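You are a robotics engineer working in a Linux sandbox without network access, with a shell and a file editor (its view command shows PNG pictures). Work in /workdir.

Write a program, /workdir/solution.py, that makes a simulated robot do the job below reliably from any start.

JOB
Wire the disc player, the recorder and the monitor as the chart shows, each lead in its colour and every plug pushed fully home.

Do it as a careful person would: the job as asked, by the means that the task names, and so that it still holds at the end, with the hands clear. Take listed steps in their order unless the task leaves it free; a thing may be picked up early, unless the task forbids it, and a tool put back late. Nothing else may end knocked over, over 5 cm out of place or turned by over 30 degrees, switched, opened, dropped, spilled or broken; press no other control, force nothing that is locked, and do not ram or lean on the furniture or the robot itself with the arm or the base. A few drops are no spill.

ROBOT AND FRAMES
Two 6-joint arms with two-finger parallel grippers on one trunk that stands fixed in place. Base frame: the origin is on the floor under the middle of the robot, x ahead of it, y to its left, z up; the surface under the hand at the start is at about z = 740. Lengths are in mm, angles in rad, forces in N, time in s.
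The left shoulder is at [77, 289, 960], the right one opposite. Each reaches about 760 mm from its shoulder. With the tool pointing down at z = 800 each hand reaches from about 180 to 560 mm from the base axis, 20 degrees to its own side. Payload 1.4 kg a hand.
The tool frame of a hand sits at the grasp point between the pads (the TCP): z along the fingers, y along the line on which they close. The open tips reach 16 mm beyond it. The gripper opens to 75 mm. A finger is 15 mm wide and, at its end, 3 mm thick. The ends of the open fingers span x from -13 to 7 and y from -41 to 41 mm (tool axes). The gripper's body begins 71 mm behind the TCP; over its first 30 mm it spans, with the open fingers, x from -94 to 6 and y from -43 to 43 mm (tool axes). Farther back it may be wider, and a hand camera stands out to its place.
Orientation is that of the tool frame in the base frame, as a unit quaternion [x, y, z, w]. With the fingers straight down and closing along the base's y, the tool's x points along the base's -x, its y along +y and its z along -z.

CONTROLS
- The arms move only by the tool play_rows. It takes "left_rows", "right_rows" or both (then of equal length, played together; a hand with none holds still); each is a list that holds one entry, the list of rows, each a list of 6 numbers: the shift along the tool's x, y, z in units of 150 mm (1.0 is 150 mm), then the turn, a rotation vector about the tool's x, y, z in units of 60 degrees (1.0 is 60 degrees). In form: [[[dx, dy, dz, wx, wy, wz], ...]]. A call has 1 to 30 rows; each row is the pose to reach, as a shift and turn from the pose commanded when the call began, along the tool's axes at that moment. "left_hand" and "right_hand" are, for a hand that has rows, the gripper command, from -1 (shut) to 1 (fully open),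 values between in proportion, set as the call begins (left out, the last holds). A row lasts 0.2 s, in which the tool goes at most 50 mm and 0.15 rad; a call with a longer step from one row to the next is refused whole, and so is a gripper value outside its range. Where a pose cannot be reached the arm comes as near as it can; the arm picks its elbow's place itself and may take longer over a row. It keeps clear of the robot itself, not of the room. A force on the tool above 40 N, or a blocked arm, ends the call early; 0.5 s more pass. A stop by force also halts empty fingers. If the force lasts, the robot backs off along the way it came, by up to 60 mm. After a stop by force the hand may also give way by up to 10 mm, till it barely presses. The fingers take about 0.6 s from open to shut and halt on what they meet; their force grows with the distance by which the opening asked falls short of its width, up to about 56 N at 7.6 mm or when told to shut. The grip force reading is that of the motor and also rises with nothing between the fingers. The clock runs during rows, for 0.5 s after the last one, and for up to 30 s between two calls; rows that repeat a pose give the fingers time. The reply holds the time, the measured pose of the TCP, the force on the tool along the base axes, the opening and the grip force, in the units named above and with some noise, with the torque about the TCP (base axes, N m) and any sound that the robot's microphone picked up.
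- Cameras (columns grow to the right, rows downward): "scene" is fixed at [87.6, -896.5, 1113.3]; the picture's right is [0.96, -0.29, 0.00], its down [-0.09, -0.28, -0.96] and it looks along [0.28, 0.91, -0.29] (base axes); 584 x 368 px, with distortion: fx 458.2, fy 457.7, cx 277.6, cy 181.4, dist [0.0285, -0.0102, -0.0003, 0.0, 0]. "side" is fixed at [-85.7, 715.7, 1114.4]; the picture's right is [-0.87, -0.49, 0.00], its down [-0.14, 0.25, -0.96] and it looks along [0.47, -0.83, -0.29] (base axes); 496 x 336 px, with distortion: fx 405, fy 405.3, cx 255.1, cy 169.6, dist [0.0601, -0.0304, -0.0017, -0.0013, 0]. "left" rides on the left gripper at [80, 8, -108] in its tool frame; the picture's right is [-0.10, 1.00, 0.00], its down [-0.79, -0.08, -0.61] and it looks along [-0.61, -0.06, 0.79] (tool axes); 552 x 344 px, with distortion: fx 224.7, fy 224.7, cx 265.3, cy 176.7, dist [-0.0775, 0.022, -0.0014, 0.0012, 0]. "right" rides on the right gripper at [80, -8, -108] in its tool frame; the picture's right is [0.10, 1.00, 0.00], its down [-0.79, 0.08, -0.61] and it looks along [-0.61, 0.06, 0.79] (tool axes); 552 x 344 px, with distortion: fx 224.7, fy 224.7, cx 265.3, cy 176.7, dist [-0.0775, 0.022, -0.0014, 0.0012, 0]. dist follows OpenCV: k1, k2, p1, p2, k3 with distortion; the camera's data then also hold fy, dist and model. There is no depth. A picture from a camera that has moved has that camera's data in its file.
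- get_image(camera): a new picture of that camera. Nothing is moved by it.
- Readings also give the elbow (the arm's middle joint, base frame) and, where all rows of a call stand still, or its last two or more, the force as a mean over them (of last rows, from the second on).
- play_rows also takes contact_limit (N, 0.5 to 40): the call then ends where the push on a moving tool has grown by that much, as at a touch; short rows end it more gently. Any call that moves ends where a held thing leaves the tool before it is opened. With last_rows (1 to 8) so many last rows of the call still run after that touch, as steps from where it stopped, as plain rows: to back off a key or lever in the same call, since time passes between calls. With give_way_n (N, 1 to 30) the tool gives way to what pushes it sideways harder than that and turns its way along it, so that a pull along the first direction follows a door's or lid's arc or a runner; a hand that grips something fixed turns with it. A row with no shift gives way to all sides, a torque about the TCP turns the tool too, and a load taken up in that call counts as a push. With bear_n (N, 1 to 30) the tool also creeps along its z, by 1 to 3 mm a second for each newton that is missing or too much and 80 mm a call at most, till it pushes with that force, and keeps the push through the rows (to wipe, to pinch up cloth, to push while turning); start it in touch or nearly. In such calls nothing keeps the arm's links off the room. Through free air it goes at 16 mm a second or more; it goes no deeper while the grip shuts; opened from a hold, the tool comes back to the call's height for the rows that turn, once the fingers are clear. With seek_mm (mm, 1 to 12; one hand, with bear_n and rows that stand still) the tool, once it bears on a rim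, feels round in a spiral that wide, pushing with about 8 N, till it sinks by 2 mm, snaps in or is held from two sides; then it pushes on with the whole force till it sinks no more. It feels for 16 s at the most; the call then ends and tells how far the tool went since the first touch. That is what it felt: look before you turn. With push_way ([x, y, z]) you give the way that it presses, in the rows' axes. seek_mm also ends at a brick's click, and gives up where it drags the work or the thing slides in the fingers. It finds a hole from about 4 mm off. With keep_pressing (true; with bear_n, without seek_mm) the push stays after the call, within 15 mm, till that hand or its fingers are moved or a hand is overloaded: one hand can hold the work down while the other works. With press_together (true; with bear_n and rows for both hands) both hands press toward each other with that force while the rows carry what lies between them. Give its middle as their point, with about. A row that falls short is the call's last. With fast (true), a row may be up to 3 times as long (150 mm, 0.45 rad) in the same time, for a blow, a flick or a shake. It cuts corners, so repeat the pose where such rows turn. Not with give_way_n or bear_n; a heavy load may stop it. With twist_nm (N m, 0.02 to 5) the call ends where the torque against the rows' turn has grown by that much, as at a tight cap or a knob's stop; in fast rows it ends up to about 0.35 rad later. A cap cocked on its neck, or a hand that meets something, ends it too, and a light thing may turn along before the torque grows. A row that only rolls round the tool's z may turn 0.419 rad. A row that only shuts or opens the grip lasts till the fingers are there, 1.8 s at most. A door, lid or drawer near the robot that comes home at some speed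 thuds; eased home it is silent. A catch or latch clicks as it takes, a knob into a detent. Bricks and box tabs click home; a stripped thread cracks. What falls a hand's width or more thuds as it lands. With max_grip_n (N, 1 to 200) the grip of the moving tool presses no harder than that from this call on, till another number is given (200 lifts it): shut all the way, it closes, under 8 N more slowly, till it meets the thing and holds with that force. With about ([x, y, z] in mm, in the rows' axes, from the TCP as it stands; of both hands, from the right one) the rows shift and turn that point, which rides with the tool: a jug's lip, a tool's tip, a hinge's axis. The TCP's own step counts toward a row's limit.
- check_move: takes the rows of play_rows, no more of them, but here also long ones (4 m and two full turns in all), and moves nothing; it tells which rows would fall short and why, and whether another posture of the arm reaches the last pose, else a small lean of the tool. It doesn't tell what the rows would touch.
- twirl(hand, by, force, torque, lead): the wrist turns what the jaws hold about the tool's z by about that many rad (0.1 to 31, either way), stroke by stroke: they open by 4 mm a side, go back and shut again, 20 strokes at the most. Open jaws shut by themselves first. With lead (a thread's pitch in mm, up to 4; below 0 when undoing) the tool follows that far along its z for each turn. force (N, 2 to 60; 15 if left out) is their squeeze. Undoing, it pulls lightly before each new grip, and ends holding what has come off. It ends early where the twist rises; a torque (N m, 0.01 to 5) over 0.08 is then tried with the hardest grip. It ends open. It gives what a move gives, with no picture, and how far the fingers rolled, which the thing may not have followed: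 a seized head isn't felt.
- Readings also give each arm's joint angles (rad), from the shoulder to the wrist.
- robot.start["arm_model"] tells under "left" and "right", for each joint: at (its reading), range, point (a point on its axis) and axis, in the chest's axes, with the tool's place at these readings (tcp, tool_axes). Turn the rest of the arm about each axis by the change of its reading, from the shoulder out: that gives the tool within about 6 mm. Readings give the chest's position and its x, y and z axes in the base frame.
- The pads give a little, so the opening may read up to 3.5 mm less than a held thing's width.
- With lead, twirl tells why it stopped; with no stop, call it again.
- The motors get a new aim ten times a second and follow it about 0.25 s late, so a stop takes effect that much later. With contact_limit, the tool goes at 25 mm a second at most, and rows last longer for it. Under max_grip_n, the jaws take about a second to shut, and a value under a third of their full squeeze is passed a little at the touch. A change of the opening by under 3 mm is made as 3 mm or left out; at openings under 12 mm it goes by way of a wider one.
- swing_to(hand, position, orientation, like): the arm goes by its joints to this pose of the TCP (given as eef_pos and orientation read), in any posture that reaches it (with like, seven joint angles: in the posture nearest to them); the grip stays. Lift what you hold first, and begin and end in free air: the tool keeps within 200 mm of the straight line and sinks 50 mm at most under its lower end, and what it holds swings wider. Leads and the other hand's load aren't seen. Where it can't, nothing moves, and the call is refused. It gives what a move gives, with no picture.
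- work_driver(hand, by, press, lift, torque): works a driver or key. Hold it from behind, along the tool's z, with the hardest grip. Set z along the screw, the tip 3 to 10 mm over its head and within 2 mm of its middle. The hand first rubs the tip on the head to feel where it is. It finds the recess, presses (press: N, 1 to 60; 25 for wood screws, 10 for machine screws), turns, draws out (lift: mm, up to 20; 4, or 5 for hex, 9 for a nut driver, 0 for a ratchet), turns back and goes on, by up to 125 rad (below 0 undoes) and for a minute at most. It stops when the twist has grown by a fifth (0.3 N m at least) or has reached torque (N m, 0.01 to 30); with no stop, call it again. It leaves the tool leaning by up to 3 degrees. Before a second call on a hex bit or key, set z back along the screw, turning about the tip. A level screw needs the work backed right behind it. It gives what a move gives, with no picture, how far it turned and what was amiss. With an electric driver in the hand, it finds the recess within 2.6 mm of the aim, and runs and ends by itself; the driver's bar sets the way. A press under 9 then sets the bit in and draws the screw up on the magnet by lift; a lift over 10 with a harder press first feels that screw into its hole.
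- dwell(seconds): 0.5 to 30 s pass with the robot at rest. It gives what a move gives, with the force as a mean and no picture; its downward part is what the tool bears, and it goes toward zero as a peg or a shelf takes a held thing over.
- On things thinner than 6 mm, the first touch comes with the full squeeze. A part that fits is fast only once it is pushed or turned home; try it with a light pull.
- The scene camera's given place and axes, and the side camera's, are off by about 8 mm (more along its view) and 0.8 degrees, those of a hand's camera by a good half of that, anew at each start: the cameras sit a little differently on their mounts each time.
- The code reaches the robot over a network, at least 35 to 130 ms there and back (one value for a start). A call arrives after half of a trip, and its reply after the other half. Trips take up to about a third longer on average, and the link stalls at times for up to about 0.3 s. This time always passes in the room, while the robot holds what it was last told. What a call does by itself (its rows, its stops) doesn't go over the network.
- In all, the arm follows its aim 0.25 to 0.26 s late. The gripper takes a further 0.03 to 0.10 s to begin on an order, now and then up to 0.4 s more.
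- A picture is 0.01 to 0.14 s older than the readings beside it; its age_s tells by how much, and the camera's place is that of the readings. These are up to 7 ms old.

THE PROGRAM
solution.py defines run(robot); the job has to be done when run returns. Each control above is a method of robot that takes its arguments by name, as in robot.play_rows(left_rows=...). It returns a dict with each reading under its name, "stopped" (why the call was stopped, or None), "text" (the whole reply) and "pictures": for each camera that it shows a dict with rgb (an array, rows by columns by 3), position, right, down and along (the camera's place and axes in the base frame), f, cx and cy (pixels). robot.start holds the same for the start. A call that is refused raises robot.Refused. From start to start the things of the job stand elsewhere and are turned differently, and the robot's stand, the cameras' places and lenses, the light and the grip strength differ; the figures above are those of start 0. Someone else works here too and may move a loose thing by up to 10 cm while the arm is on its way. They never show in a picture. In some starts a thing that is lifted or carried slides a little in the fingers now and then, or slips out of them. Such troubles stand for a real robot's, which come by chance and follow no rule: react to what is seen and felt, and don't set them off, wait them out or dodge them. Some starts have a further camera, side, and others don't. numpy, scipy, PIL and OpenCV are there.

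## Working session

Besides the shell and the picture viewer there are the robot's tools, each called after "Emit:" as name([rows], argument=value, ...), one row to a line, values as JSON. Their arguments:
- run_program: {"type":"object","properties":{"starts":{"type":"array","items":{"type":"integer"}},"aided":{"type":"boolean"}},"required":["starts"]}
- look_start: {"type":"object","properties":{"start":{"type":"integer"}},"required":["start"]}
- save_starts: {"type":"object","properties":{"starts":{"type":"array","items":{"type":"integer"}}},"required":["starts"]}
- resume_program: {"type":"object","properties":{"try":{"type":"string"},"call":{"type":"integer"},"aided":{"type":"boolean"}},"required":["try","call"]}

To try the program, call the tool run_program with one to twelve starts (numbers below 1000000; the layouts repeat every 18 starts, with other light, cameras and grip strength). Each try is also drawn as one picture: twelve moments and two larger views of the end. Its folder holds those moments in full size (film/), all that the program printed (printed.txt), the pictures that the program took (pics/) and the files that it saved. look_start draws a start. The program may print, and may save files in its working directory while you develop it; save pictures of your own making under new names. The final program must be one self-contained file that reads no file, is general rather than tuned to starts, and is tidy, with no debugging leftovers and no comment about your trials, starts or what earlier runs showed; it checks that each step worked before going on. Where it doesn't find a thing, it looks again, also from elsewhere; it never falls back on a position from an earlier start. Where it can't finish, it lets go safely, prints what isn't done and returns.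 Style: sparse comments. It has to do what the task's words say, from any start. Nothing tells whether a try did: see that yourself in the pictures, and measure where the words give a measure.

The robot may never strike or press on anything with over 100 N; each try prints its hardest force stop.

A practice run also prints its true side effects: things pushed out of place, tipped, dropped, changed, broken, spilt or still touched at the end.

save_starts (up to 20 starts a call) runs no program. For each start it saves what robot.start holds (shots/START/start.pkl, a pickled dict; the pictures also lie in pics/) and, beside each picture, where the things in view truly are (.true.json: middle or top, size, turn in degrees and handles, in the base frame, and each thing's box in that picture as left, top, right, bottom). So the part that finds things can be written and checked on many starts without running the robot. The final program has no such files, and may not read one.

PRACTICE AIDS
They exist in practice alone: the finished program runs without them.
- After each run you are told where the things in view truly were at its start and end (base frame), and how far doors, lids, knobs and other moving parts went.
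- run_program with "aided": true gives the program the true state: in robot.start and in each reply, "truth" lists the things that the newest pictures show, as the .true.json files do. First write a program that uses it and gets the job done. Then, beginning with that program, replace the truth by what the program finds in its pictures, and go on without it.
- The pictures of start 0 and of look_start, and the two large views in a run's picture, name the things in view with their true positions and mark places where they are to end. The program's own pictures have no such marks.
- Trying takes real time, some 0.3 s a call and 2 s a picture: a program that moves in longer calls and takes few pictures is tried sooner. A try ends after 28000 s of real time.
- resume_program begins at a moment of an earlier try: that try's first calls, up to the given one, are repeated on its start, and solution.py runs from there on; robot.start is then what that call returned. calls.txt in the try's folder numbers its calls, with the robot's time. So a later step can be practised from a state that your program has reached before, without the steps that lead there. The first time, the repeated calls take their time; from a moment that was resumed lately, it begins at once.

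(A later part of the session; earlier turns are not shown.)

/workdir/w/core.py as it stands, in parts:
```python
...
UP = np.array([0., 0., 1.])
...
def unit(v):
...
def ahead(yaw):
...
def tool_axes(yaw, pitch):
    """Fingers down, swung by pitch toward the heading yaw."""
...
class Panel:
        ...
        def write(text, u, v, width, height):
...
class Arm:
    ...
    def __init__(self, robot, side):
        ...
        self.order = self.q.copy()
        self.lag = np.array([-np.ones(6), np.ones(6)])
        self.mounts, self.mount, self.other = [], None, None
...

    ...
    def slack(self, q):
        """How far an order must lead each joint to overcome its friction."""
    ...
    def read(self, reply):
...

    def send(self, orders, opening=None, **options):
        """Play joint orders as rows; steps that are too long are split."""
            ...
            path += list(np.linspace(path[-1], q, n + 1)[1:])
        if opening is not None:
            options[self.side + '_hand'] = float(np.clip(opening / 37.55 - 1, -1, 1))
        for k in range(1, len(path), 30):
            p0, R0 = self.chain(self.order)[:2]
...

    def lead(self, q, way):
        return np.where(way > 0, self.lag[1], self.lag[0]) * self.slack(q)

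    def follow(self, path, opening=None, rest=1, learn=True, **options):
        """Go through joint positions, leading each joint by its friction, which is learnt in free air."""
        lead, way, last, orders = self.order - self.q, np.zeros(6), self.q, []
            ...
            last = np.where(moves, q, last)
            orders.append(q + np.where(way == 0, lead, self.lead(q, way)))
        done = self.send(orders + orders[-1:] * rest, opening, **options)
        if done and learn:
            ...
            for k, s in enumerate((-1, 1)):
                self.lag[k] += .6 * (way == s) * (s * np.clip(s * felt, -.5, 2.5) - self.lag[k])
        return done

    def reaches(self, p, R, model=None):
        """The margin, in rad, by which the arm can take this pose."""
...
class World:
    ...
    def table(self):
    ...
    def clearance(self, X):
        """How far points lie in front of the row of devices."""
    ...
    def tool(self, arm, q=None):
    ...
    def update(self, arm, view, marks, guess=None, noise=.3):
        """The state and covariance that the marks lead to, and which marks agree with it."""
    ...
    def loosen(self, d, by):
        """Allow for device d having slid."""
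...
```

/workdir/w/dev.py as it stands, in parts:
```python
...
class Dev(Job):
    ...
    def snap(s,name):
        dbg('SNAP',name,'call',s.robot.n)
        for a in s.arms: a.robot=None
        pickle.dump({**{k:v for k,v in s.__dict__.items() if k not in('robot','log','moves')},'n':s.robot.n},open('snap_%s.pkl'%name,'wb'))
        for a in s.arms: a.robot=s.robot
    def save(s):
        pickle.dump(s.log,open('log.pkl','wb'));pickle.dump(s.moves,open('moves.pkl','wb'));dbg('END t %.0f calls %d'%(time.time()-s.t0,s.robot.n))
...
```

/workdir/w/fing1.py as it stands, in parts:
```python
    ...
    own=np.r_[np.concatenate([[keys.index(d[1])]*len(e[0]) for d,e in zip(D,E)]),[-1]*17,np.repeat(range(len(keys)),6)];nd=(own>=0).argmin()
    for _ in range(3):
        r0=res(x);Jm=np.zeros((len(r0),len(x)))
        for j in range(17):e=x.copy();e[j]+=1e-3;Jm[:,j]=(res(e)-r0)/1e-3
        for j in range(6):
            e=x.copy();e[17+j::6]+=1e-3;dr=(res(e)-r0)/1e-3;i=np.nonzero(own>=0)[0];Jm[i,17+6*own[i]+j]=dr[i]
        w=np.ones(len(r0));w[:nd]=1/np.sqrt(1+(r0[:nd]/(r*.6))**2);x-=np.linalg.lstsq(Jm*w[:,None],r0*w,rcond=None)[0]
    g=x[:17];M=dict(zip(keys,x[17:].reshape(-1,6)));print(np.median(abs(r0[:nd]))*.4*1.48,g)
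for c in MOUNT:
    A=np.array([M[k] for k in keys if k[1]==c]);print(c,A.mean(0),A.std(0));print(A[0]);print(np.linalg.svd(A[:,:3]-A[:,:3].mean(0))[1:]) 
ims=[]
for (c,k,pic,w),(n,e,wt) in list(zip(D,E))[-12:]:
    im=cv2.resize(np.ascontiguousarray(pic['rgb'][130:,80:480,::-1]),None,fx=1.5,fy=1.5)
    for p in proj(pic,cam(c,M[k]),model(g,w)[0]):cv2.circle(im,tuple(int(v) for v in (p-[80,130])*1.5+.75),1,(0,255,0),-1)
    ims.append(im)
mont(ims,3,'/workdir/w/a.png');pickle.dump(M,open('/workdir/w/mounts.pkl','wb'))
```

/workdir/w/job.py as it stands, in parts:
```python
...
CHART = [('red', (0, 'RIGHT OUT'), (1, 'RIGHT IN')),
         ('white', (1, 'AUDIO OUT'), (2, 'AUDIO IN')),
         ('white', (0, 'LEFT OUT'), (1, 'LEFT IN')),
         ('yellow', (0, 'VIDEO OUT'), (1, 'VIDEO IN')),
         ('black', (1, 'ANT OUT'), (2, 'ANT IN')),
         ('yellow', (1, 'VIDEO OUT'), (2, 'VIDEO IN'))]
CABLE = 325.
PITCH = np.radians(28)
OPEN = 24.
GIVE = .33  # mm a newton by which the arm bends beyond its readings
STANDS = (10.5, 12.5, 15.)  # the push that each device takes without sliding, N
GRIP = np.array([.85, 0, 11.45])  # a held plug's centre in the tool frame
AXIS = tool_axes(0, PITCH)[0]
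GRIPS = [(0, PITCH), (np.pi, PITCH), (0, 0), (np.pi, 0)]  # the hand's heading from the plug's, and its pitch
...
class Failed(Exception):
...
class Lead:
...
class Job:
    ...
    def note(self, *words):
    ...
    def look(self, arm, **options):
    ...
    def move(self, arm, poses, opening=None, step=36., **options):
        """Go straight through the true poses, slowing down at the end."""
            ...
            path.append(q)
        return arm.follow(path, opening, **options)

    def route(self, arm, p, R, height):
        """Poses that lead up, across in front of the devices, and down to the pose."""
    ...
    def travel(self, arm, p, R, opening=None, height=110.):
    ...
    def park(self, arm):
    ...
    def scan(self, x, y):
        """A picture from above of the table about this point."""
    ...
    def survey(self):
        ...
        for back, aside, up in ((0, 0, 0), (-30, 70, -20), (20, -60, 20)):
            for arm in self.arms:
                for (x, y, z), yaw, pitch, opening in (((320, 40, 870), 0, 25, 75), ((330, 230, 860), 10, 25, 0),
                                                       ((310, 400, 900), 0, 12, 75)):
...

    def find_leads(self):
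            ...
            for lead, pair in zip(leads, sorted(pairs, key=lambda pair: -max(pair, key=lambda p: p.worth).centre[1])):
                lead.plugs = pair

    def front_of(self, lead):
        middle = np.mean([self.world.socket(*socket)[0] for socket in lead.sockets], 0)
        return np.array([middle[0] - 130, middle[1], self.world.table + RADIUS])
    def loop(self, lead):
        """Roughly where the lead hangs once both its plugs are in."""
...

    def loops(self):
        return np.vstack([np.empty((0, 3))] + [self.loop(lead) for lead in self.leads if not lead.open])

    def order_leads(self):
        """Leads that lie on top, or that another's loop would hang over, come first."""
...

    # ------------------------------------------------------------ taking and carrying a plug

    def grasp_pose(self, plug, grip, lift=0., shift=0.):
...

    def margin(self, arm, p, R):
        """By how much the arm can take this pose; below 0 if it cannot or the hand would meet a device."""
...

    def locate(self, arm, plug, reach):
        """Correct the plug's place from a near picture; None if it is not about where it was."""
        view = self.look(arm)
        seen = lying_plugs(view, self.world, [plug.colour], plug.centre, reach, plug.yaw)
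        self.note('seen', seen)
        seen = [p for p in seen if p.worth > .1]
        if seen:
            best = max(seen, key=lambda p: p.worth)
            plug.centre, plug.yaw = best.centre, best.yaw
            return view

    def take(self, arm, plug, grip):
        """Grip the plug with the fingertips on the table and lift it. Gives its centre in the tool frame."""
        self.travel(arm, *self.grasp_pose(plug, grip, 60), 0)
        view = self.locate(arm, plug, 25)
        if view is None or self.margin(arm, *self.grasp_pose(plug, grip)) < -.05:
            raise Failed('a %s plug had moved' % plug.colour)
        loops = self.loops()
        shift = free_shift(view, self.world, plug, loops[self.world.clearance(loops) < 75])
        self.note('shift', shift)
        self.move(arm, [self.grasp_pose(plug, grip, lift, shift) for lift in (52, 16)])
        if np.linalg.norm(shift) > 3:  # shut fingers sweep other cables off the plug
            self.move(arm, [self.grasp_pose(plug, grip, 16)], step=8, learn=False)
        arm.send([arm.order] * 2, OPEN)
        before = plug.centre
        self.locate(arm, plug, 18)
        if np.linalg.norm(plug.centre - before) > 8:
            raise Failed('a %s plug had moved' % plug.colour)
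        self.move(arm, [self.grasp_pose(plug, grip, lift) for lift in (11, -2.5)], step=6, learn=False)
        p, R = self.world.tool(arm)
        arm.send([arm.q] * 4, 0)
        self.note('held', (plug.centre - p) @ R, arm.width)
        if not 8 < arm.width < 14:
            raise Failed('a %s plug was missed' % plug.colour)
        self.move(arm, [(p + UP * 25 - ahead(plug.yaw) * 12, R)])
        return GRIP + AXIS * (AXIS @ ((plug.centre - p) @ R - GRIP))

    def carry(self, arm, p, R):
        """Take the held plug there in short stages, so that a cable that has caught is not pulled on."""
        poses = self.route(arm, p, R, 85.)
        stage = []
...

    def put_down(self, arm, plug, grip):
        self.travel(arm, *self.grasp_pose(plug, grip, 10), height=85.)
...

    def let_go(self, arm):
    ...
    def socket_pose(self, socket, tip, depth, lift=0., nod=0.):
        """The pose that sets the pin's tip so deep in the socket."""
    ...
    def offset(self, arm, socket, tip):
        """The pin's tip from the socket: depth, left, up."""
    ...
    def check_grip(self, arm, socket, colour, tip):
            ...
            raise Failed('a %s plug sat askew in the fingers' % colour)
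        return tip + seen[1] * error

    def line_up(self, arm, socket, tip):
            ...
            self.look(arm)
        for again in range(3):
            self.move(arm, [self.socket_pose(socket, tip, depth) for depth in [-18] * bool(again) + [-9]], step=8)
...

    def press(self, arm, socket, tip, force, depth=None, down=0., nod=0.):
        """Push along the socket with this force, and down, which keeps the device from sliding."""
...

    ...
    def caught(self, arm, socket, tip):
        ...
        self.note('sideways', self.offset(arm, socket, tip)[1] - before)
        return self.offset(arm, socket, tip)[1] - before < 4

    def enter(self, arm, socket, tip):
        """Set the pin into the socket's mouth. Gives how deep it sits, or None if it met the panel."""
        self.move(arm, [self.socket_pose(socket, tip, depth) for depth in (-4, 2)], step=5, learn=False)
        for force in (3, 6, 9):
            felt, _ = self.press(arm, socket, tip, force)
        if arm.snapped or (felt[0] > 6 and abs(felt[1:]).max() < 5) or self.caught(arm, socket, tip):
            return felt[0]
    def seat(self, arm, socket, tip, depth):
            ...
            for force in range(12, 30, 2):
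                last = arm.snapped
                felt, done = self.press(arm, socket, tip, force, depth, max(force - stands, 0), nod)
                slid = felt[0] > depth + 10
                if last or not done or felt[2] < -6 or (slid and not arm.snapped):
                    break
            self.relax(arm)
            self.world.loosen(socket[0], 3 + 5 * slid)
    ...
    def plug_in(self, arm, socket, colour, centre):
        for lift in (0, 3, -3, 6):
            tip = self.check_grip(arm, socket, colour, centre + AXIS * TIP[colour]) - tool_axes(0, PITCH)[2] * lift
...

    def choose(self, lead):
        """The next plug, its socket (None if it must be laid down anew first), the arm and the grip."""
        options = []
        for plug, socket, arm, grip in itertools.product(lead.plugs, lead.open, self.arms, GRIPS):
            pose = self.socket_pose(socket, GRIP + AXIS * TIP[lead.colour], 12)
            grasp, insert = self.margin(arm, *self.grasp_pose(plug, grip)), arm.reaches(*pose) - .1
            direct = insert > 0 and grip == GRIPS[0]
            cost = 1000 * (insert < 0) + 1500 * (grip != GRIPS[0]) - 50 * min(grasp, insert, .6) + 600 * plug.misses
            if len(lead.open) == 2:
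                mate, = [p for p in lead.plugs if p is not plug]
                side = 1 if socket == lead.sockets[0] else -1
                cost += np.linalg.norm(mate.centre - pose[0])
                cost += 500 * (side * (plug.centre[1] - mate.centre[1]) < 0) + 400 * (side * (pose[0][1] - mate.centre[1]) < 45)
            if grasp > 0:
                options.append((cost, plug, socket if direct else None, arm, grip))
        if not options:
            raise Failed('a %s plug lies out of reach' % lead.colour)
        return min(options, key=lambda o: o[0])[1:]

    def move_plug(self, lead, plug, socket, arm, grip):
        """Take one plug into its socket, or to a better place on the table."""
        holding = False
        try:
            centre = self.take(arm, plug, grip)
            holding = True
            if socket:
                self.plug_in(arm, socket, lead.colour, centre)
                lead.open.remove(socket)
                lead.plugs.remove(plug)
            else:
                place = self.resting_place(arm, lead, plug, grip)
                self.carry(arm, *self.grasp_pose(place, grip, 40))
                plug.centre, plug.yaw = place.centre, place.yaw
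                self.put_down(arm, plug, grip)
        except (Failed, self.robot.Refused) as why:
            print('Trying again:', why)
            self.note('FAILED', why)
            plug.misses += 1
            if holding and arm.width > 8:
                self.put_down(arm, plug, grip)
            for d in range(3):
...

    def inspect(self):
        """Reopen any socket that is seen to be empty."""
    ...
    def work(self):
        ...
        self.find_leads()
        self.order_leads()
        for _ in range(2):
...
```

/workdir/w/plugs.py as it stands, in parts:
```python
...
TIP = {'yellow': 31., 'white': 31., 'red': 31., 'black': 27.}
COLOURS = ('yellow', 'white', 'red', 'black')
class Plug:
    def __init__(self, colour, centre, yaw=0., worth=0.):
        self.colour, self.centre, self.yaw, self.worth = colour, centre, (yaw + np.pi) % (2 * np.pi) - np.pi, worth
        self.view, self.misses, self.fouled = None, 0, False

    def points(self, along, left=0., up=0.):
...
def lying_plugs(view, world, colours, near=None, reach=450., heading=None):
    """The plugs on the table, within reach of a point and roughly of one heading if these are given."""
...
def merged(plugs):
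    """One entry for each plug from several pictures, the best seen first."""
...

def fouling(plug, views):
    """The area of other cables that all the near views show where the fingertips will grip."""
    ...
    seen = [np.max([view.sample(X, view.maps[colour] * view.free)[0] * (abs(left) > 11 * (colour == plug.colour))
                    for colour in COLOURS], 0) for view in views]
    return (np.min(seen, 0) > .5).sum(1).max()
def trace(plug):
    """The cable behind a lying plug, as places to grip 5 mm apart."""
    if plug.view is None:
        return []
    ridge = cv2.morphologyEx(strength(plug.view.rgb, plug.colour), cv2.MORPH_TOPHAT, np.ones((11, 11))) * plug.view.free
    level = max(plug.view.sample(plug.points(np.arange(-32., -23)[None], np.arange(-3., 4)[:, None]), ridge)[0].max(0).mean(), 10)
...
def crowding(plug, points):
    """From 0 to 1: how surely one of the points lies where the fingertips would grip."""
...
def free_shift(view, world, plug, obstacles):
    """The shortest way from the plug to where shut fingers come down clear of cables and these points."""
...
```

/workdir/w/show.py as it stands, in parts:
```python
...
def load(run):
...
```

```bash
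cd /workdir/w; python - <<'E'
s=open('core.py').read()
s=s.replace("self.lag = np.array([-np.ones(6), np.ones(6)])","self.lag = np.array([[[-1., -1, -1, -1, -1, -1], [1, 1, 1, 1, 1, 1]],\n                             [[-1, -1.2, -1.6, -1, -.7, -1], [1, 1, 1, 1, 1, 1]]])  # fast and slow, each way")
s=s.replace("""    def lead(self, q, way):
        return np.where(way > 0, self.lag[1], self.lag[0]) * self.slack(q)

    def follow(self, path, opening=None, rest=1, learn=True, **options):
""","""    def lead(self, q, way, slow=1):
        return np.where(way > 0, self.lag[slow, 1], self.lag[slow, 0]) * self.slack(q)

    def follow(self, path, slow, opening=None, rest=1, learn=True):
""")
s=s.replace("self.lead(q, way)))","self.lead(q, way, slow)))")
s=s.replace("done = self.send(orders + orders[-1:] * rest, opening, **options)","done = self.send(orders + orders[-1:] * rest, opening)")
s=s.replace("self.lag[k] += .6 * (way == s) * (s * np.clip(s * felt, -.5, 2.5) - self.lag[k])","self.lag[slow, k] += .6 * (way == s) * (s * np.clip(s * felt, -.5, 2.8) - self.lag[slow, k])")
s=s.replace("""    def send(self, orders, opening=None, **options):""","""    def send(self, orders, opening=None):""")
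s=s.replace("""        if opening is not None:
            options[self.side + '_hand'] = float(np.clip(opening / 37.55 - 1, -1, 1))
""","""        options = {} if opening is None else {self.side + '_hand': float(np.clip(opening / 37.55 - 1, -1, 1))}
""")
open('core.py','w').write(s)

s=open('plugs.py').read()
s=s.replace("def fouling(plug, views):","def fouling(plug, views, colours):").replace("""                    for colour in COLOURS], 0) for view in views]""","""                    for colour in colours], 0) for view in views]""")
s=s.replace("""        self.view, self.misses, self.fouled = None, 0, False
""","""        self.view, self.cable, self.misses, self.fouled = None, [], 0, False

    def become(self, other):
        self.centre, self.yaw, self.view = other.centre, other.yaw, other.view
        self.cable = trace(self)
""")
s=s.replace("""    if plug.view is None:
        return []
""","""    if plug.view is None:
        return []
""")
open('plugs.py','w').write(s)

s=open('job.py').read()
s=s.replace("return arm.follow(path, opening, **options)","return arm.follow(path, int(step < 10), opening, **options)")
s=s.replace("""                lead.plugs = pair
""","""                lead.plugs = pair
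                for plug in pair:
                    plug.cable = trace(plug)
""")
old=s[s.index("    def loops(self):"):s.index("    # ------------------------------------------------------------ taking and carrying")]
new='''    def points(self, leads):
        """Where these leads hang or lie."""
        return np.vstack([np.empty((0, 3))] + [self.loop(lead) for lead in leads if not lead.open]
                         + [spot.centre for lead in leads for plug in lead.plugs for spot in plug.cable]
                         + [plug.points(np.arange(-20, 30, 10)) for lead in leads for plug in lead.plugs])

    def others(self, lead):
        return self.points([other for other in self.leads if other is not lead])

    def next_lead(self, leads):
        """The lead to begin with, so that no plug has a cable beside or over it when its turn comes."""
        def harm(a, b):
            gaps = np.array([np.linalg.norm((loops[a] - p.centre)[:, :2], axis=1).min() for p in b.plugs])
            middle, way = np.mean([p.centre for p in a.plugs], 0), unit(sum(ahead(p.yaw) for p in a.plugs))
            on_top = any(-170 < (p.centre - middle) @ way < 0 and abs((p.centre - middle) @ np.cross(UP, way)) < 48
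                         for p in b.plugs)
            return (np.clip((34 - gaps) / 16, 0, 1).sum() + .4 * on_top
                    + 1.5 * sum(crowding(p, self.points([b])) for p in a.plugs))

        loops = {lead: self.loop(lead) for lead in leads}
        cost = {(a, b): harm(a, b) for a, b in itertools.permutations(leads, 2)}
        order = min(itertools.permutations(leads),
                    key=lambda order: round(sum(cost[pair] for pair in itertools.combinations(order, 2)), 1))
        self.note('order', [(l.colour, l.sockets[0][0]) for l in order], sum(cost[pair] for pair in itertools.combinations(order, 2)))
        return order[0]

    def assign(self, lead, colour, found):
        """Update the loose plugs of a colour from those found. Tells whether all of this lead's are among them."""
        old = [(other, p) for other in self.leads if other.colour == colour for p in other.plugs]
        cost = np.array([[70. if other is lead else 120.] * (len(found) + len(old)) for other, _ in old], ndmin=2)
        for (i, (other, was)), (j, now) in itertools.product(enumerate(old), enumerate(found)):
            gap = np.linalg.norm(was.centre - now.centre)
            cost[i, j] = (min(.2 * gap, 35) if other is lead else gap) + 20 / (1 + 2 * now.worth)
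            cost[i, j] += sum(max(np.linalg.norm(now.centre - s) - CABLE - 30, 0) for s in self.fixed(other))
        picks = linear_sum_assignment(cost)[1]
        if any(other is lead and j >= len(found) for (other, _), j in zip(old, picks)):
            return False
        for (_, plug), j in zip(old, picks):
            if j < len(found):
                plug.become(found[j])
        return True

    def fixed(self, lead):
        return [self.world.socket(*socket)[0] for socket in lead.sockets if socket not in lead.open]

    def refind(self, lead):
        """Look again for the lead's loose plugs, and note where the others lie now."""
        x, y = np.mean([p.centre for p in lead.plugs], 0)[:2]
        for spot in self.fixed(lead):
            y = np.clip(y, spot[1] - 150, spot[1] + 150)
        colours = [colour for colour in COLOURS if any(other.plugs for other in self.leads if other.colour == colour)]
        found = []
        for dx, dy, least in ((0, 0, .3), (60, 100, .3), (60, -100, .3), (-60, 240, .2), (-60, -240, .12)):
            found = merged(found + lying_plugs(self.scan(x + dx, y + dy), self.world, colours))
            self.note('refind', [p for p in found if p.colour == lead.colour])
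            if self.assign(lead, lead.colour, [p for p in found if p.colour == lead.colour and p.worth > least]):
                for colour in colours:
                    if colour != lead.colour:
                        self.assign(None, colour, [p for p in found if p.colour == colour and p.worth > .3])
                return
        raise Failed('a %s plug was not found' % lead.colour)

'''
s=s.replace(old,new)
old=s[s.index("    def locate(self"):s.index("    def put_down(self")]
new='''    def locate(self, arm, plug, reach):
        """Correct the plug's place from a near picture. Gives the picture, and how far off the plug was."""
        view = self.look(arm)
        seen = lying_plugs(view, self.world, [plug.colour], plug.centre, reach, plug.yaw)
        self.note('seen', seen)
        best = max(seen, key=lambda p: p.worth, default=None)
        if best is None or best.worth < .1:
            return view, None
        gap = np.linalg.norm(best.centre - plug.centre)
        plug.centre, plug.yaw = best.centre, best.yaw
        return view, gap

    def reach_for(self, arm, plug, grip):
        """Bring the open fingers just above the plug, with other cables swept aside."""
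        self.travel(arm, *self.grasp_pose(plug, grip, 60), 0)
        above, gap = self.locate(arm, plug, 25)
        if gap is None or self.margin(arm, *self.grasp_pose(plug, grip)) < -.05:
            raise Failed('a %s plug had moved' % plug.colour)
        loops = self.points([lead for lead in self.leads if not lead.open])
        shift = free_shift(above, self.world, plug, loops[self.world.clearance(loops) < 75])
        self.note('shift', shift)
        self.move(arm, [self.grasp_pose(plug, grip, lift, shift) for lift in (52, 16)])
        if np.linalg.norm(shift) > 3:
            self.move(arm, [self.grasp_pose(plug, grip, 16)], step=8, learn=False)
        arm.send([arm.order] * 2, OPEN)
        near, gap = self.locate(arm, plug, 18)
        if gap and gap > 8:
            raise Failed('a %s plug had moved' % plug.colour)
        # Deep shadow looks like black cable, so black counts only where that lead is known to pass.
        black = self.points([lead for lead in self.leads if lead.colour == 'black' != plug.colour])
        colours = COLOURS[:3 + (np.linalg.norm((black - plug.centre)[:, :2], axis=1).min(initial=99) < 25)]
        area = fouling(plug, (above, near), colours)
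        self.note('fouling', area)
        plug.fouled = area > 25 + 30 * plug.misses
        if plug.fouled:
            raise Failed('a cable lay beside a %s plug' % plug.colour)

    def lift(self, arm, spot, grip, back):
        """Grip with the fingertips on the table, and lift backward. Gives the spot in the tool frame."""
        self.move(arm, [self.grasp_pose(spot, grip, lift) for lift in (11, -2.5)], step=6, learn=False)
        p, R = self.world.tool(arm)
        arm.send([arm.q] * 4, 0)
        self.note('held', (spot.centre - p) @ R, arm.width)
        self.move(arm, [(p + UP * 25 - ahead(spot.yaw) * back, R)])
        return (spot.centre - p) @ R

    def carry(self, arm, p, R):
        """Take what is held there in short stages, so that a cable that has caught is not pulled on."""
        poses, stage, width = self.route(arm, p, R, 85.), [], arm.width
        for pose in poses:
            stage.append(pose)
            if pose is poses[-1] or np.linalg.norm(pose[0] - self.world.tool(arm)[0]) > 50:
                self.move(arm, stage, rest=1 + (pose is poses[-1]))
                stage = []
                if arm.width < width - 4:
                    raise Failed('a plug slipped out')
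                if np.linalg.norm(self.world.tool(arm)[0] - pose[0]) > 16:
                    raise Failed('a cable caught')

    def resting_place(self, arm, lead, plug, spot, grip):
        """Where to lay the gripped spot so that the plug lies free near its sockets and points at the devices."""
        things = np.vstack([self.others(lead), np.zeros(3)] + [p.centre for p in lead.plugs if p is not plug])
        behind, places = min(np.linalg.norm(spot.centre - plug.centre), 70), []
        for dx, dy, yaw in itertools.product((20, -10, -40), range(-450, 451, 30), (0, .7, 1.4)):
            place = Plug(plug.colour, self.front_of(lead) + [dx, dy, 0], np.copysign(yaw, spot.yaw))
            cost = .15 * abs(dy) + 40 * yaw + sum(max(np.linalg.norm(place.centre - s) - 210, 0) for s in self.fixed(lead))
            cost -= min(np.linalg.norm((things - place.centre)[:, :2], axis=1).min(), 40)
            place.centre = place.points(-behind)
            places.append((cost, place))
        for _, place in sorted(places, key=lambda p: p[0]):
            if self.margin(arm, *self.grasp_pose(place, grip)) > 0:
                return place
        return spot

'''
s=s.replace(old,new)
s=s.replace("""        return tip + seen[1] * error
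""","""        rise = error * (.25 if error > 0 else .7)  # a tip that shows high has mostly slid ahead
        normal = tool_axes(0, PITCH)[2]
        return tip + normal * rise + AXIS * (error - rise * (seen[1] @ normal)) / (seen[1] @ AXIS)
""")
old=s[s.index("        for again in range(3):"):s.index("    def press(self")]
new='''        self.move(arm, [self.socket_pose(socket, tip, -11)], step=8)
        self.look(arm)
        self.note('offset', self.offset(arm, socket, tip))
        for again in range(4):
            self.move(arm, [self.socket_pose(socket, tip, depth) for depth in [-17, -11] * bool(again) + [-4]], step=8)
            miss = np.linalg.norm(self.offset(arm, socket, tip)[1:])
            self.note('  last', self.offset(arm, socket, tip))
            if miss < 2:
                return
        if miss > 6:
            raise Failed('a cable caught')

'''
s=s.replace(old,new)
s=s.replace("[1] - before < 4","[1] - before < 5")
s=s.replace("""[self.socket_pose(socket, tip, depth) for depth in (-4, 2)], step=5""","""[self.socket_pose(socket, tip, 2)], step=5""")
s=s.replace("felt[0] > 6 and abs(felt[1:]).max() < 5","felt[0] > 4.5 and abs(felt[1:]).max() < 4")
s=s.replace("""                last = arm.snapped
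                felt, done = self.press(arm, socket, tip, force, depth, max(force - stands, 0), nod)
                slid = felt[0] > depth + 10
                if last or not done or felt[2] < -6 or (slid and not arm.snapped):
                    break
""","""                felt, done = self.press(arm, socket, tip, force, depth, 1.15 * max(force - stands, 0), nod)
                slid = felt[0] > depth + 11
                if arm.snapped or slid or felt[2] < -6 or not done:
                    break
""")
s=s.replace("STANDS = (10.5, 12.5, 15.)","STANDS = (10.5, 11.5, 14.)")
s=s.replace("for lift in (0, 3, -3, 6):","for lift in (0, 2, -2.5, 4.5):")
old=s[s.index("    def choose(self"):s.index("    def inspect(self")]
new='''    def choose(self, lead):
        """The next plug, where to grip it, the arm, the grip, and its socket: None if it must be laid down anew first."""
        others, options = self.others(lead), []
        for plug, socket, arm in itertools.product(lead.plugs, lead.open, self.arms):
            pose = self.socket_pose(socket, GRIP + AXIS * TIP[lead.colour], 12)
            insert = arm.reaches(*pose) - .1
            cost = 1000 * (insert < 0) + 600 * plug.misses
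            for mate in (p for p in lead.plugs if p is not plug):
                side = 1 if socket == lead.sockets[0] else -1
                cost += np.linalg.norm(mate.centre - pose[0]) + 500 * (side * (plug.centre[1] - mate.centre[1]) < 0)
                cost += 400 * (side * (pose[0][1] - mate.centre[1]) < 45)
            for spot, grip in itertools.product([plug] * (not plug.fouled) + plug.cable[3::2], GRIPS):
                direct = spot is plug and grip == GRIPS[0] and insert > 0
                extra = 450 * crowding(spot, others) - 50 * min(insert, .6) + 100 * (grip[1] == 0)
                if not direct:
                    extra += 1500 + 2 * np.linalg.norm(spot.centre - plug.centre) + 100 * (grip[0] > 0)
                options.append((cost + extra, plug, spot, arm, grip, socket if direct else None))
        for _, plug, spot, arm, grip, socket in sorted(options, key=lambda o: o[0]):
            if self.margin(arm, *self.grasp_pose(spot, grip)) > 0:
                return plug, spot, arm, grip, socket
        raise Failed('a %s plug lies out of reach' % lead.colour)

    def move_plug(self, lead, plug, spot, arm, grip, socket):
        """Take one plug into its socket, or to a better place on the table."""
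        lifted = False
        try:
            if spot is plug:
                self.reach_for(arm, plug, grip)
            else:
                self.travel(arm, *self.grasp_pose(spot, grip, 16), 0)
                arm.send([arm.order] * 2, OPEN)
            centre = self.lift(arm, spot, grip, 12 if spot is plug else 40)
            lifted = True
            if spot is plug and not 8 < arm.width < 14:
                raise Failed('a %s plug was missed' % plug.colour)
            if socket:
                self.plug_in(arm, socket, lead.colour, GRIP + AXIS * (AXIS @ (centre - GRIP)))
                lead.open.remove(socket)
                lead.plugs.remove(plug)
            else:
                place = self.resting_place(arm, lead, plug, spot, grip)
                self.carry(arm, *self.grasp_pose(place, grip, 40))
                self.put_down(arm, place, grip)
                plug.centre, plug.fouled = place.centre, False
        except (Failed, self.robot.Refused) as why:
            print('Trying again:', why)
            self.note('FAILED', why)
            plug.misses += 1
            if lifted:
                if arm.width > 8 or spot is not plug:
                    self.put_down(arm, spot, grip)
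                for d in range(3):
                    self.world.loosen(d, 3)
        self.let_go(arm)

    def wire(self, lead):
        for _ in range(7):
            if lead.open:
                self.refind(lead)
                choice = self.choose(lead)
                self.note('next', choice[0], choice[4], choice[2].side, np.degrees(choice[3]), choice[1] is not choice[0] and choice[1])
                self.move_plug(lead, *choice)

'''
s=s.replace(old,new)
old=s[s.index("        self.order_leads()"):s.index("        for arm in self.arms:\n            self.park(arm)")]
new='''        for _ in range(3):
            waiting = [lead for lead in self.leads if lead.open]
            while waiting:
                lead = self.next_lead(waiting)
                waiting.remove(lead)
                try:
                    self.wire(lead)
                except Failed as why:
                    print('Put off:', why)
                    self.note('PUT OFF', why)
            self.inspect()
            if not any(lead.open for lead in self.leads):
                break
'''
s=s.replace(old,new)
open('job.py','w').write(s)
s=open('dev.py').read()
s=s.replace("""        for a in s.arms: a.robot=None
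""","""        for a in s.arms: a.robot=None
        for l in s.leads:
            for p in l.plugs: p.view=None
""")
open('dev.py','w').write(s)
E
cat > t13.py <<'E'
from show import *
for run in ('024_start3','024_start10'):
    L=load(run);j=Dev.__new__(Dev);st=pickle.load(open(sorted(glob.glob('/workdir/runs/%s/snap_lead0.pkl'%run))[0],'rb'));j.__dict__.update(st);j.note=print
    j.leads=[Lead(*l) for l in CHART];it=iter(L[6:12]);j.scan=lambda x,y:view_of(next(it));t=time.time();j.find_leads();print(time.time()-t)
    t=time.time();lead=j.next_lead(j.leads);print(time.time()-t)
    for lead in j.leads:
        t=time.time();c=j.choose(lead);print(c[0],c[2].side,c[4],[len(p.cable) for p in lead.plugs],'%.1f'%(time.time()-t))
        for p in lead.plugs: p.fouled=True
        c=j.choose(lead);print('   ',c[0],c[1],c[2].side,c[3],j.resting_place(c[2],lead,c[0],c[1],c[3]),'%.1f'%(time.time()-t))
    j.scan=lambda x,y:view_of(L[9]);j.refind(j.leads[0])
E
python t13.py
```

```text
found [<red 338 38 -35° w3.18>, <red 384 102 -34° w2.76>, <black 352 -146 -28° w2.41>, <white 420 50 -8° w2.16>, <black 389 -76 -29° w2.14>, <white 406 -30 -10° w1.96>, <yellow 453 324 -11° w1.89>, <yellow 354 -349 2° w1.74>, <yellow 358 -428 2° w1.64>, <yellow 436 246 -10° w1.46>, <white 442 -198 -19° w1.22>, <white 419 -273 -18° w0.96>, <black 192 -143 89° w0.49>, <black 188 -248 95° w0.31>, <black 196 -30 86° w0.31>, <black 305 566 4° w0.27>, <black 207 286 -105° w0.25>, <black 201 217 -123° w0.17>, <white 218 436 90° w0.10>]
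4.684136152267456
order [('red', 0), ('white', 1), ('yellow', 0), ('white', 0), ('black', 1), ('yellow', 1)] 1.1583945357058194
0.01659560203552246
<red 338 38 -35° w3.18> left (1, 'RIGHT IN') [30, 30] 0.0
    <red 338 38 -35° w3.18> <red 266 85 -29° w0.00> left (0, np.float64(0.4886921905584123)) <red 276 106 0° w0.00> 0.1
<white 442 -198 -19° w1.22> right (1, 'AUDIO OUT') [30, 30] 0.1
    <white 442 -198 -19° w1.22> <white 398 -187 -14° w0.00> right (0, np.float64(0.4886921905584123)) <white 308 -260 0° w0.00> 0.1
<white 420 50 -8° w2.16> left (0, 'LEFT OUT') [30, 30] 0.0
    <white 420 50 -8° w2.16> <white 374 57 -8° w0.00> left (0, np.float64(0.4886921905584123)) <white 363 146 0° w0.00> 0.1
<yellow 436 246 -10° w1.46> left (1, 'VIDEO IN') [30, 30] 0.1
    <yellow 436 246 -10° w1.46> <yellow 392 257 -13° w0.00> left (0, np.float64(0.4886921905584123)) <yellow 365 186 0° w0.00> 0.1
<black 352 -146 -28° w2.41> right (2, 'ANT IN') [30, 30] 0.1
    <black 352 -146 -28° w2.41> <black 312 -123 -22° w0.00> right (0, np.float64(0.4886921905584123)) <black 309 -213 0° w0.00> 0.1
<yellow 354 -349 2° w1.74> right (1, 'VIDEO OUT') [23, 26] 0.0
    <yellow 354 -349 2° w1.74> <yellow 308 -351 2° w0.00> right (0, np.float64(0.4886921905584123)) <yellow 340 -221 0° w0.00> 0.1
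refind [<red 337 37 -35° w0.76>, <red 386 101 -35° w0.67>]
found [<yellow 360 191 -3° w2.71>, <yellow 363 271 -2° w2.37>, <white 373 -140 18° w2.31>, <white 351 -63 19° w2.19>, <white 441 22 -22° w2.16>, <yellow 425 -308 18° w1.78>, <black 433 -30 17° w1.67>, <red 460 201 -39° w1.59>, <white 475 95 -22° w1.39>, <black 462 -107 21° w1.24>, <red 511 263 -38° w1.14>, <yellow 451 -383 17° w0.88>, <black 363 -50 12° w0.37>, <black 236 -90 91° w0.35>, <red 355 179 -172° w0.22>, <black 372 -149 -159° w0.20>, <white 471 200 -46° w0.13>, <white 524 265 -43° w0.10>, <white 479 284 172° w0.09>, <yellow 254 264 45° w0.06>, <white 585 -554 -52° w0.05>, <black 226 -197 -105° w0.04>]
5.514734506607056
order [('red', 0), ('white', 0), ('yellow', 0), ('black', 1), ('yellow', 1), ('white', 1)] 1.3845948080486812
0.016612768173217773
<red 460 201 -39° w1.59> left (1, 'RIGHT IN') [30, 30] 0.1
    <red 460 201 -39° w1.59> <red 421 216 24° w0.00> left (0, np.float64(0.4886921905584123)) <red 413 168 0° w0.00> 0.1
<white 373 -140 18° w2.31> right (2, 'AUDIO IN') [30, 30] 0.1
    <white 373 -140 18° w2.31> <white 283 -172 23° w0.00> right (0, np.float64(0.4886921905584123)) <white 349 -232 0° w0.00> 0.1
<white 475 95 -22° w1.39> left (0, 'LEFT OUT') [30, 30] 0.1
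    <white 475 95 -22° w1.39> <white 435 116 -20° w0.00> left (0, np.float64(0.4886921905584123)) <white 383 178 0° w0.00> 0.1
<yellow 363 271 -2° w2.37> left (0, 'VIDEO OUT') [30, 24] 0.1
    <yellow 363 271 -2° w2.37> <yellow 317 275 1° w0.00> left (0, np.float64(0.4886921905584123)) <yellow 415 248 0° w0.00> 0.1
<black 462 -107 21° w1.24> right (2, 'ANT IN') [30, 30] 0.1
    <black 462 -107 21° w1.24> <black 419 -122 21° w0.00> right (0, np.float64(0.4886921905584123)) <black 375 -215 0° w0.00> 0.1
<yellow 425 -308 18° w1.78> right (1, 'VIDEO OUT') [30, 30] 0.1
    <yellow 425 -308 18° w1.78> <yellow 381 -323 18° w0.00> right (0, np.float64(0.4886921905584123)) <yellow 376 -193 0° w0.00> 0.1
refind [<red 461 201 -37° w0.62>, <red 512 264 -37° w0.36>]
```

```bash
cd /workdir && ls -la . w && wc -l w/core.py w/plugs.py w/job.py w/dev.py && cat solution.py
```

```text
.:
total 32
drwxr-xr-x  7 agent agent 4096 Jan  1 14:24 .
drwxr-xr-x 22 root  root  4096 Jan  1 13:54 ..
drwxr-xr-x  2 agent agent 4096 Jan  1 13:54 pics
drwxr-xr-x 45 agent agent 4096 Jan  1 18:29 runs
drwxr-xr-x 20 agent agent 4096 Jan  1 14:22 shots
-rw-r--r--  1 agent agent  135 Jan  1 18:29 solution.py
drwxr-xr-x  3 agent agent 4096 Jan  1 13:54 start0
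drwxr-xr-x  3 agent agent 4096 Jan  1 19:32 w

w:
total 8924
drwxr-xr-x 3 agent agent    4096 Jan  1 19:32 .
drwxr-xr-x 7 agent agent    4096 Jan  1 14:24 ..
drwxr-xr-x 2 agent agent    4096 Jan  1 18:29 __pycache__
-rw-r--r-- 1 agent agent 1068290 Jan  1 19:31 a.png
-rw-r--r-- 1 agent agent 2935113 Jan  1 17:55 b.png
-rw-r--r-- 1 agent agent    6008 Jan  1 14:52 ba0.pkl
-rw-r--r-- 1 agent agent    5748 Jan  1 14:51 ba0.py
-rw-r--r-- 1 agent agent    1314 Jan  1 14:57 ba1.py
-rw-r--r-- 1 agent agent  106448 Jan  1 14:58 ba2.pkl
-rw-r--r-- 1 agent agent    3214 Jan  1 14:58 ba2.py
-rw-r--r-- 1 agent agent 2353562 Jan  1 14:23 c.png
-rw-r--r-- 1 agent agent     504 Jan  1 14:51 cam.py
-rw-r--r-- 1 agent agent   27564 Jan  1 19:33 core.py
-rw-r--r-- 1 agent agent   26619 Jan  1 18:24 core_old.py
-rw-r--r-- 1 agent agent  270932 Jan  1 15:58 det.pkl
-rw-r--r-- 1 agent agent    3321 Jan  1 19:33 dev.py
-rw-r--r-- 1 agent agent    1379 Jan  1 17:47 ex.py
-rw-r--r-- 1 agent agent    1076 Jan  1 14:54 fing0.py
-rw-r--r-- 1 agent agent    3962 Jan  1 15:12 fing1.py
-rw-r--r-- 1 agent agent   28636 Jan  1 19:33 job.py
-rw-r--r-- 1 agent agent   15034 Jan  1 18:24 job_old.py
-rw-r--r-- 1 agent agent    1993 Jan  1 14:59 kfit.py
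-rw-r--r-- 1 agent agent    1337 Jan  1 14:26 kin.py
-rw-r--r-- 1 agent agent 1038770 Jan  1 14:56 left_mean.png
-rw-r--r-- 1 agent agent    1701 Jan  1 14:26 lib.py
-rw-r--r-- 1 agent agent     705 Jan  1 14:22 mont.py
-rw-r--r-- 1 agent agent    3157 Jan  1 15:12 mounts.pkl
-rw-r--r-- 1 agent agent    1465 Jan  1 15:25 ortho.py
-rw-r--r-- 1 agent agent    4445 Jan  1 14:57 panel.py
-rw-r--r-- 1 agent agent   13016 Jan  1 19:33 plugs.py
-rw-r--r-- 1 agent agent    7847 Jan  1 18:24 plugs_old.py
-rw-r--r-- 1 agent agent    1162 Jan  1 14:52 rect0.py
-rw-r--r-- 1 agent agent     437 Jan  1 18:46 rep.py
-rw-r--r-- 1 agent agent 1035537 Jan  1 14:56 right_mean.png
-rw-r--r-- 1 agent agent    1075 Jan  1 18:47 show.py
-rw-r--r-- 1 agent agent     748 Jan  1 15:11 stiff.py
-rw-r--r-- 1 agent agent     135 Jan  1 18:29 stub.py
-rw-r--r-- 1 agent agent    1008 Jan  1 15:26 t1.py
-rw-r--r-- 1 agent agent    1124 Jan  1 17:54 t10.py
-rw-r--r-- 1 agent agent     938 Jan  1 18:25 t11.py
-rw-r--r-- 1 agent agent     482 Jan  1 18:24 t12.py
-rw-r--r-- 1 agent agent     800 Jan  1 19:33 t13.py
-rw-r--r-- 1 agent agent     907 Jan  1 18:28 t14.py
-rw-r--r-- 1 agent agent    1892 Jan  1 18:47 t15.py
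-rw-r--r-- 1 agent agent    1289 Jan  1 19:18 t16.py
-rw-r--r-- 1 agent agent     603 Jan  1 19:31 t17.py
-rw-r--r-- 1 agent agent     861 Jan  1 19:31 t18.py
-rw-r--r-- 1 agent agent     473 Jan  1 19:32 t19.py
-rw-r--r-- 1 agent agent    1389 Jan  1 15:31 t2.py
-rw-r--r-- 1 agent agent    2031 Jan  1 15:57 t3.py
-rw-r--r-- 1 agent agent     548 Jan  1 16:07 t4.py
-rw-r--r-- 1 agent agent     409 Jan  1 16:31 t5.py
-rw-r--r-- 1 agent agent     805 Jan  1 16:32 t6.py
-rw-r--r-- 1 agent agent    1165 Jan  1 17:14 t7.py
-rw-r--r-- 1 agent agent    1000 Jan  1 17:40 t8.py
-rw-r--r-- 1 agent agent    1500 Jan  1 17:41 t9.py
-rw-r--r-- 1 agent agent    1165 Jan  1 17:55 top.py
  571 w/core.py
  252 w/plugs.py
  539 w/job.py
   57 w/dev.py
 1419 total
import sys; sys.path.insert(0,'/workdir/w')
from dev import *
def run(robot):
    c=Dev(robot)
    try: c.work()
    finally: c.save()
```

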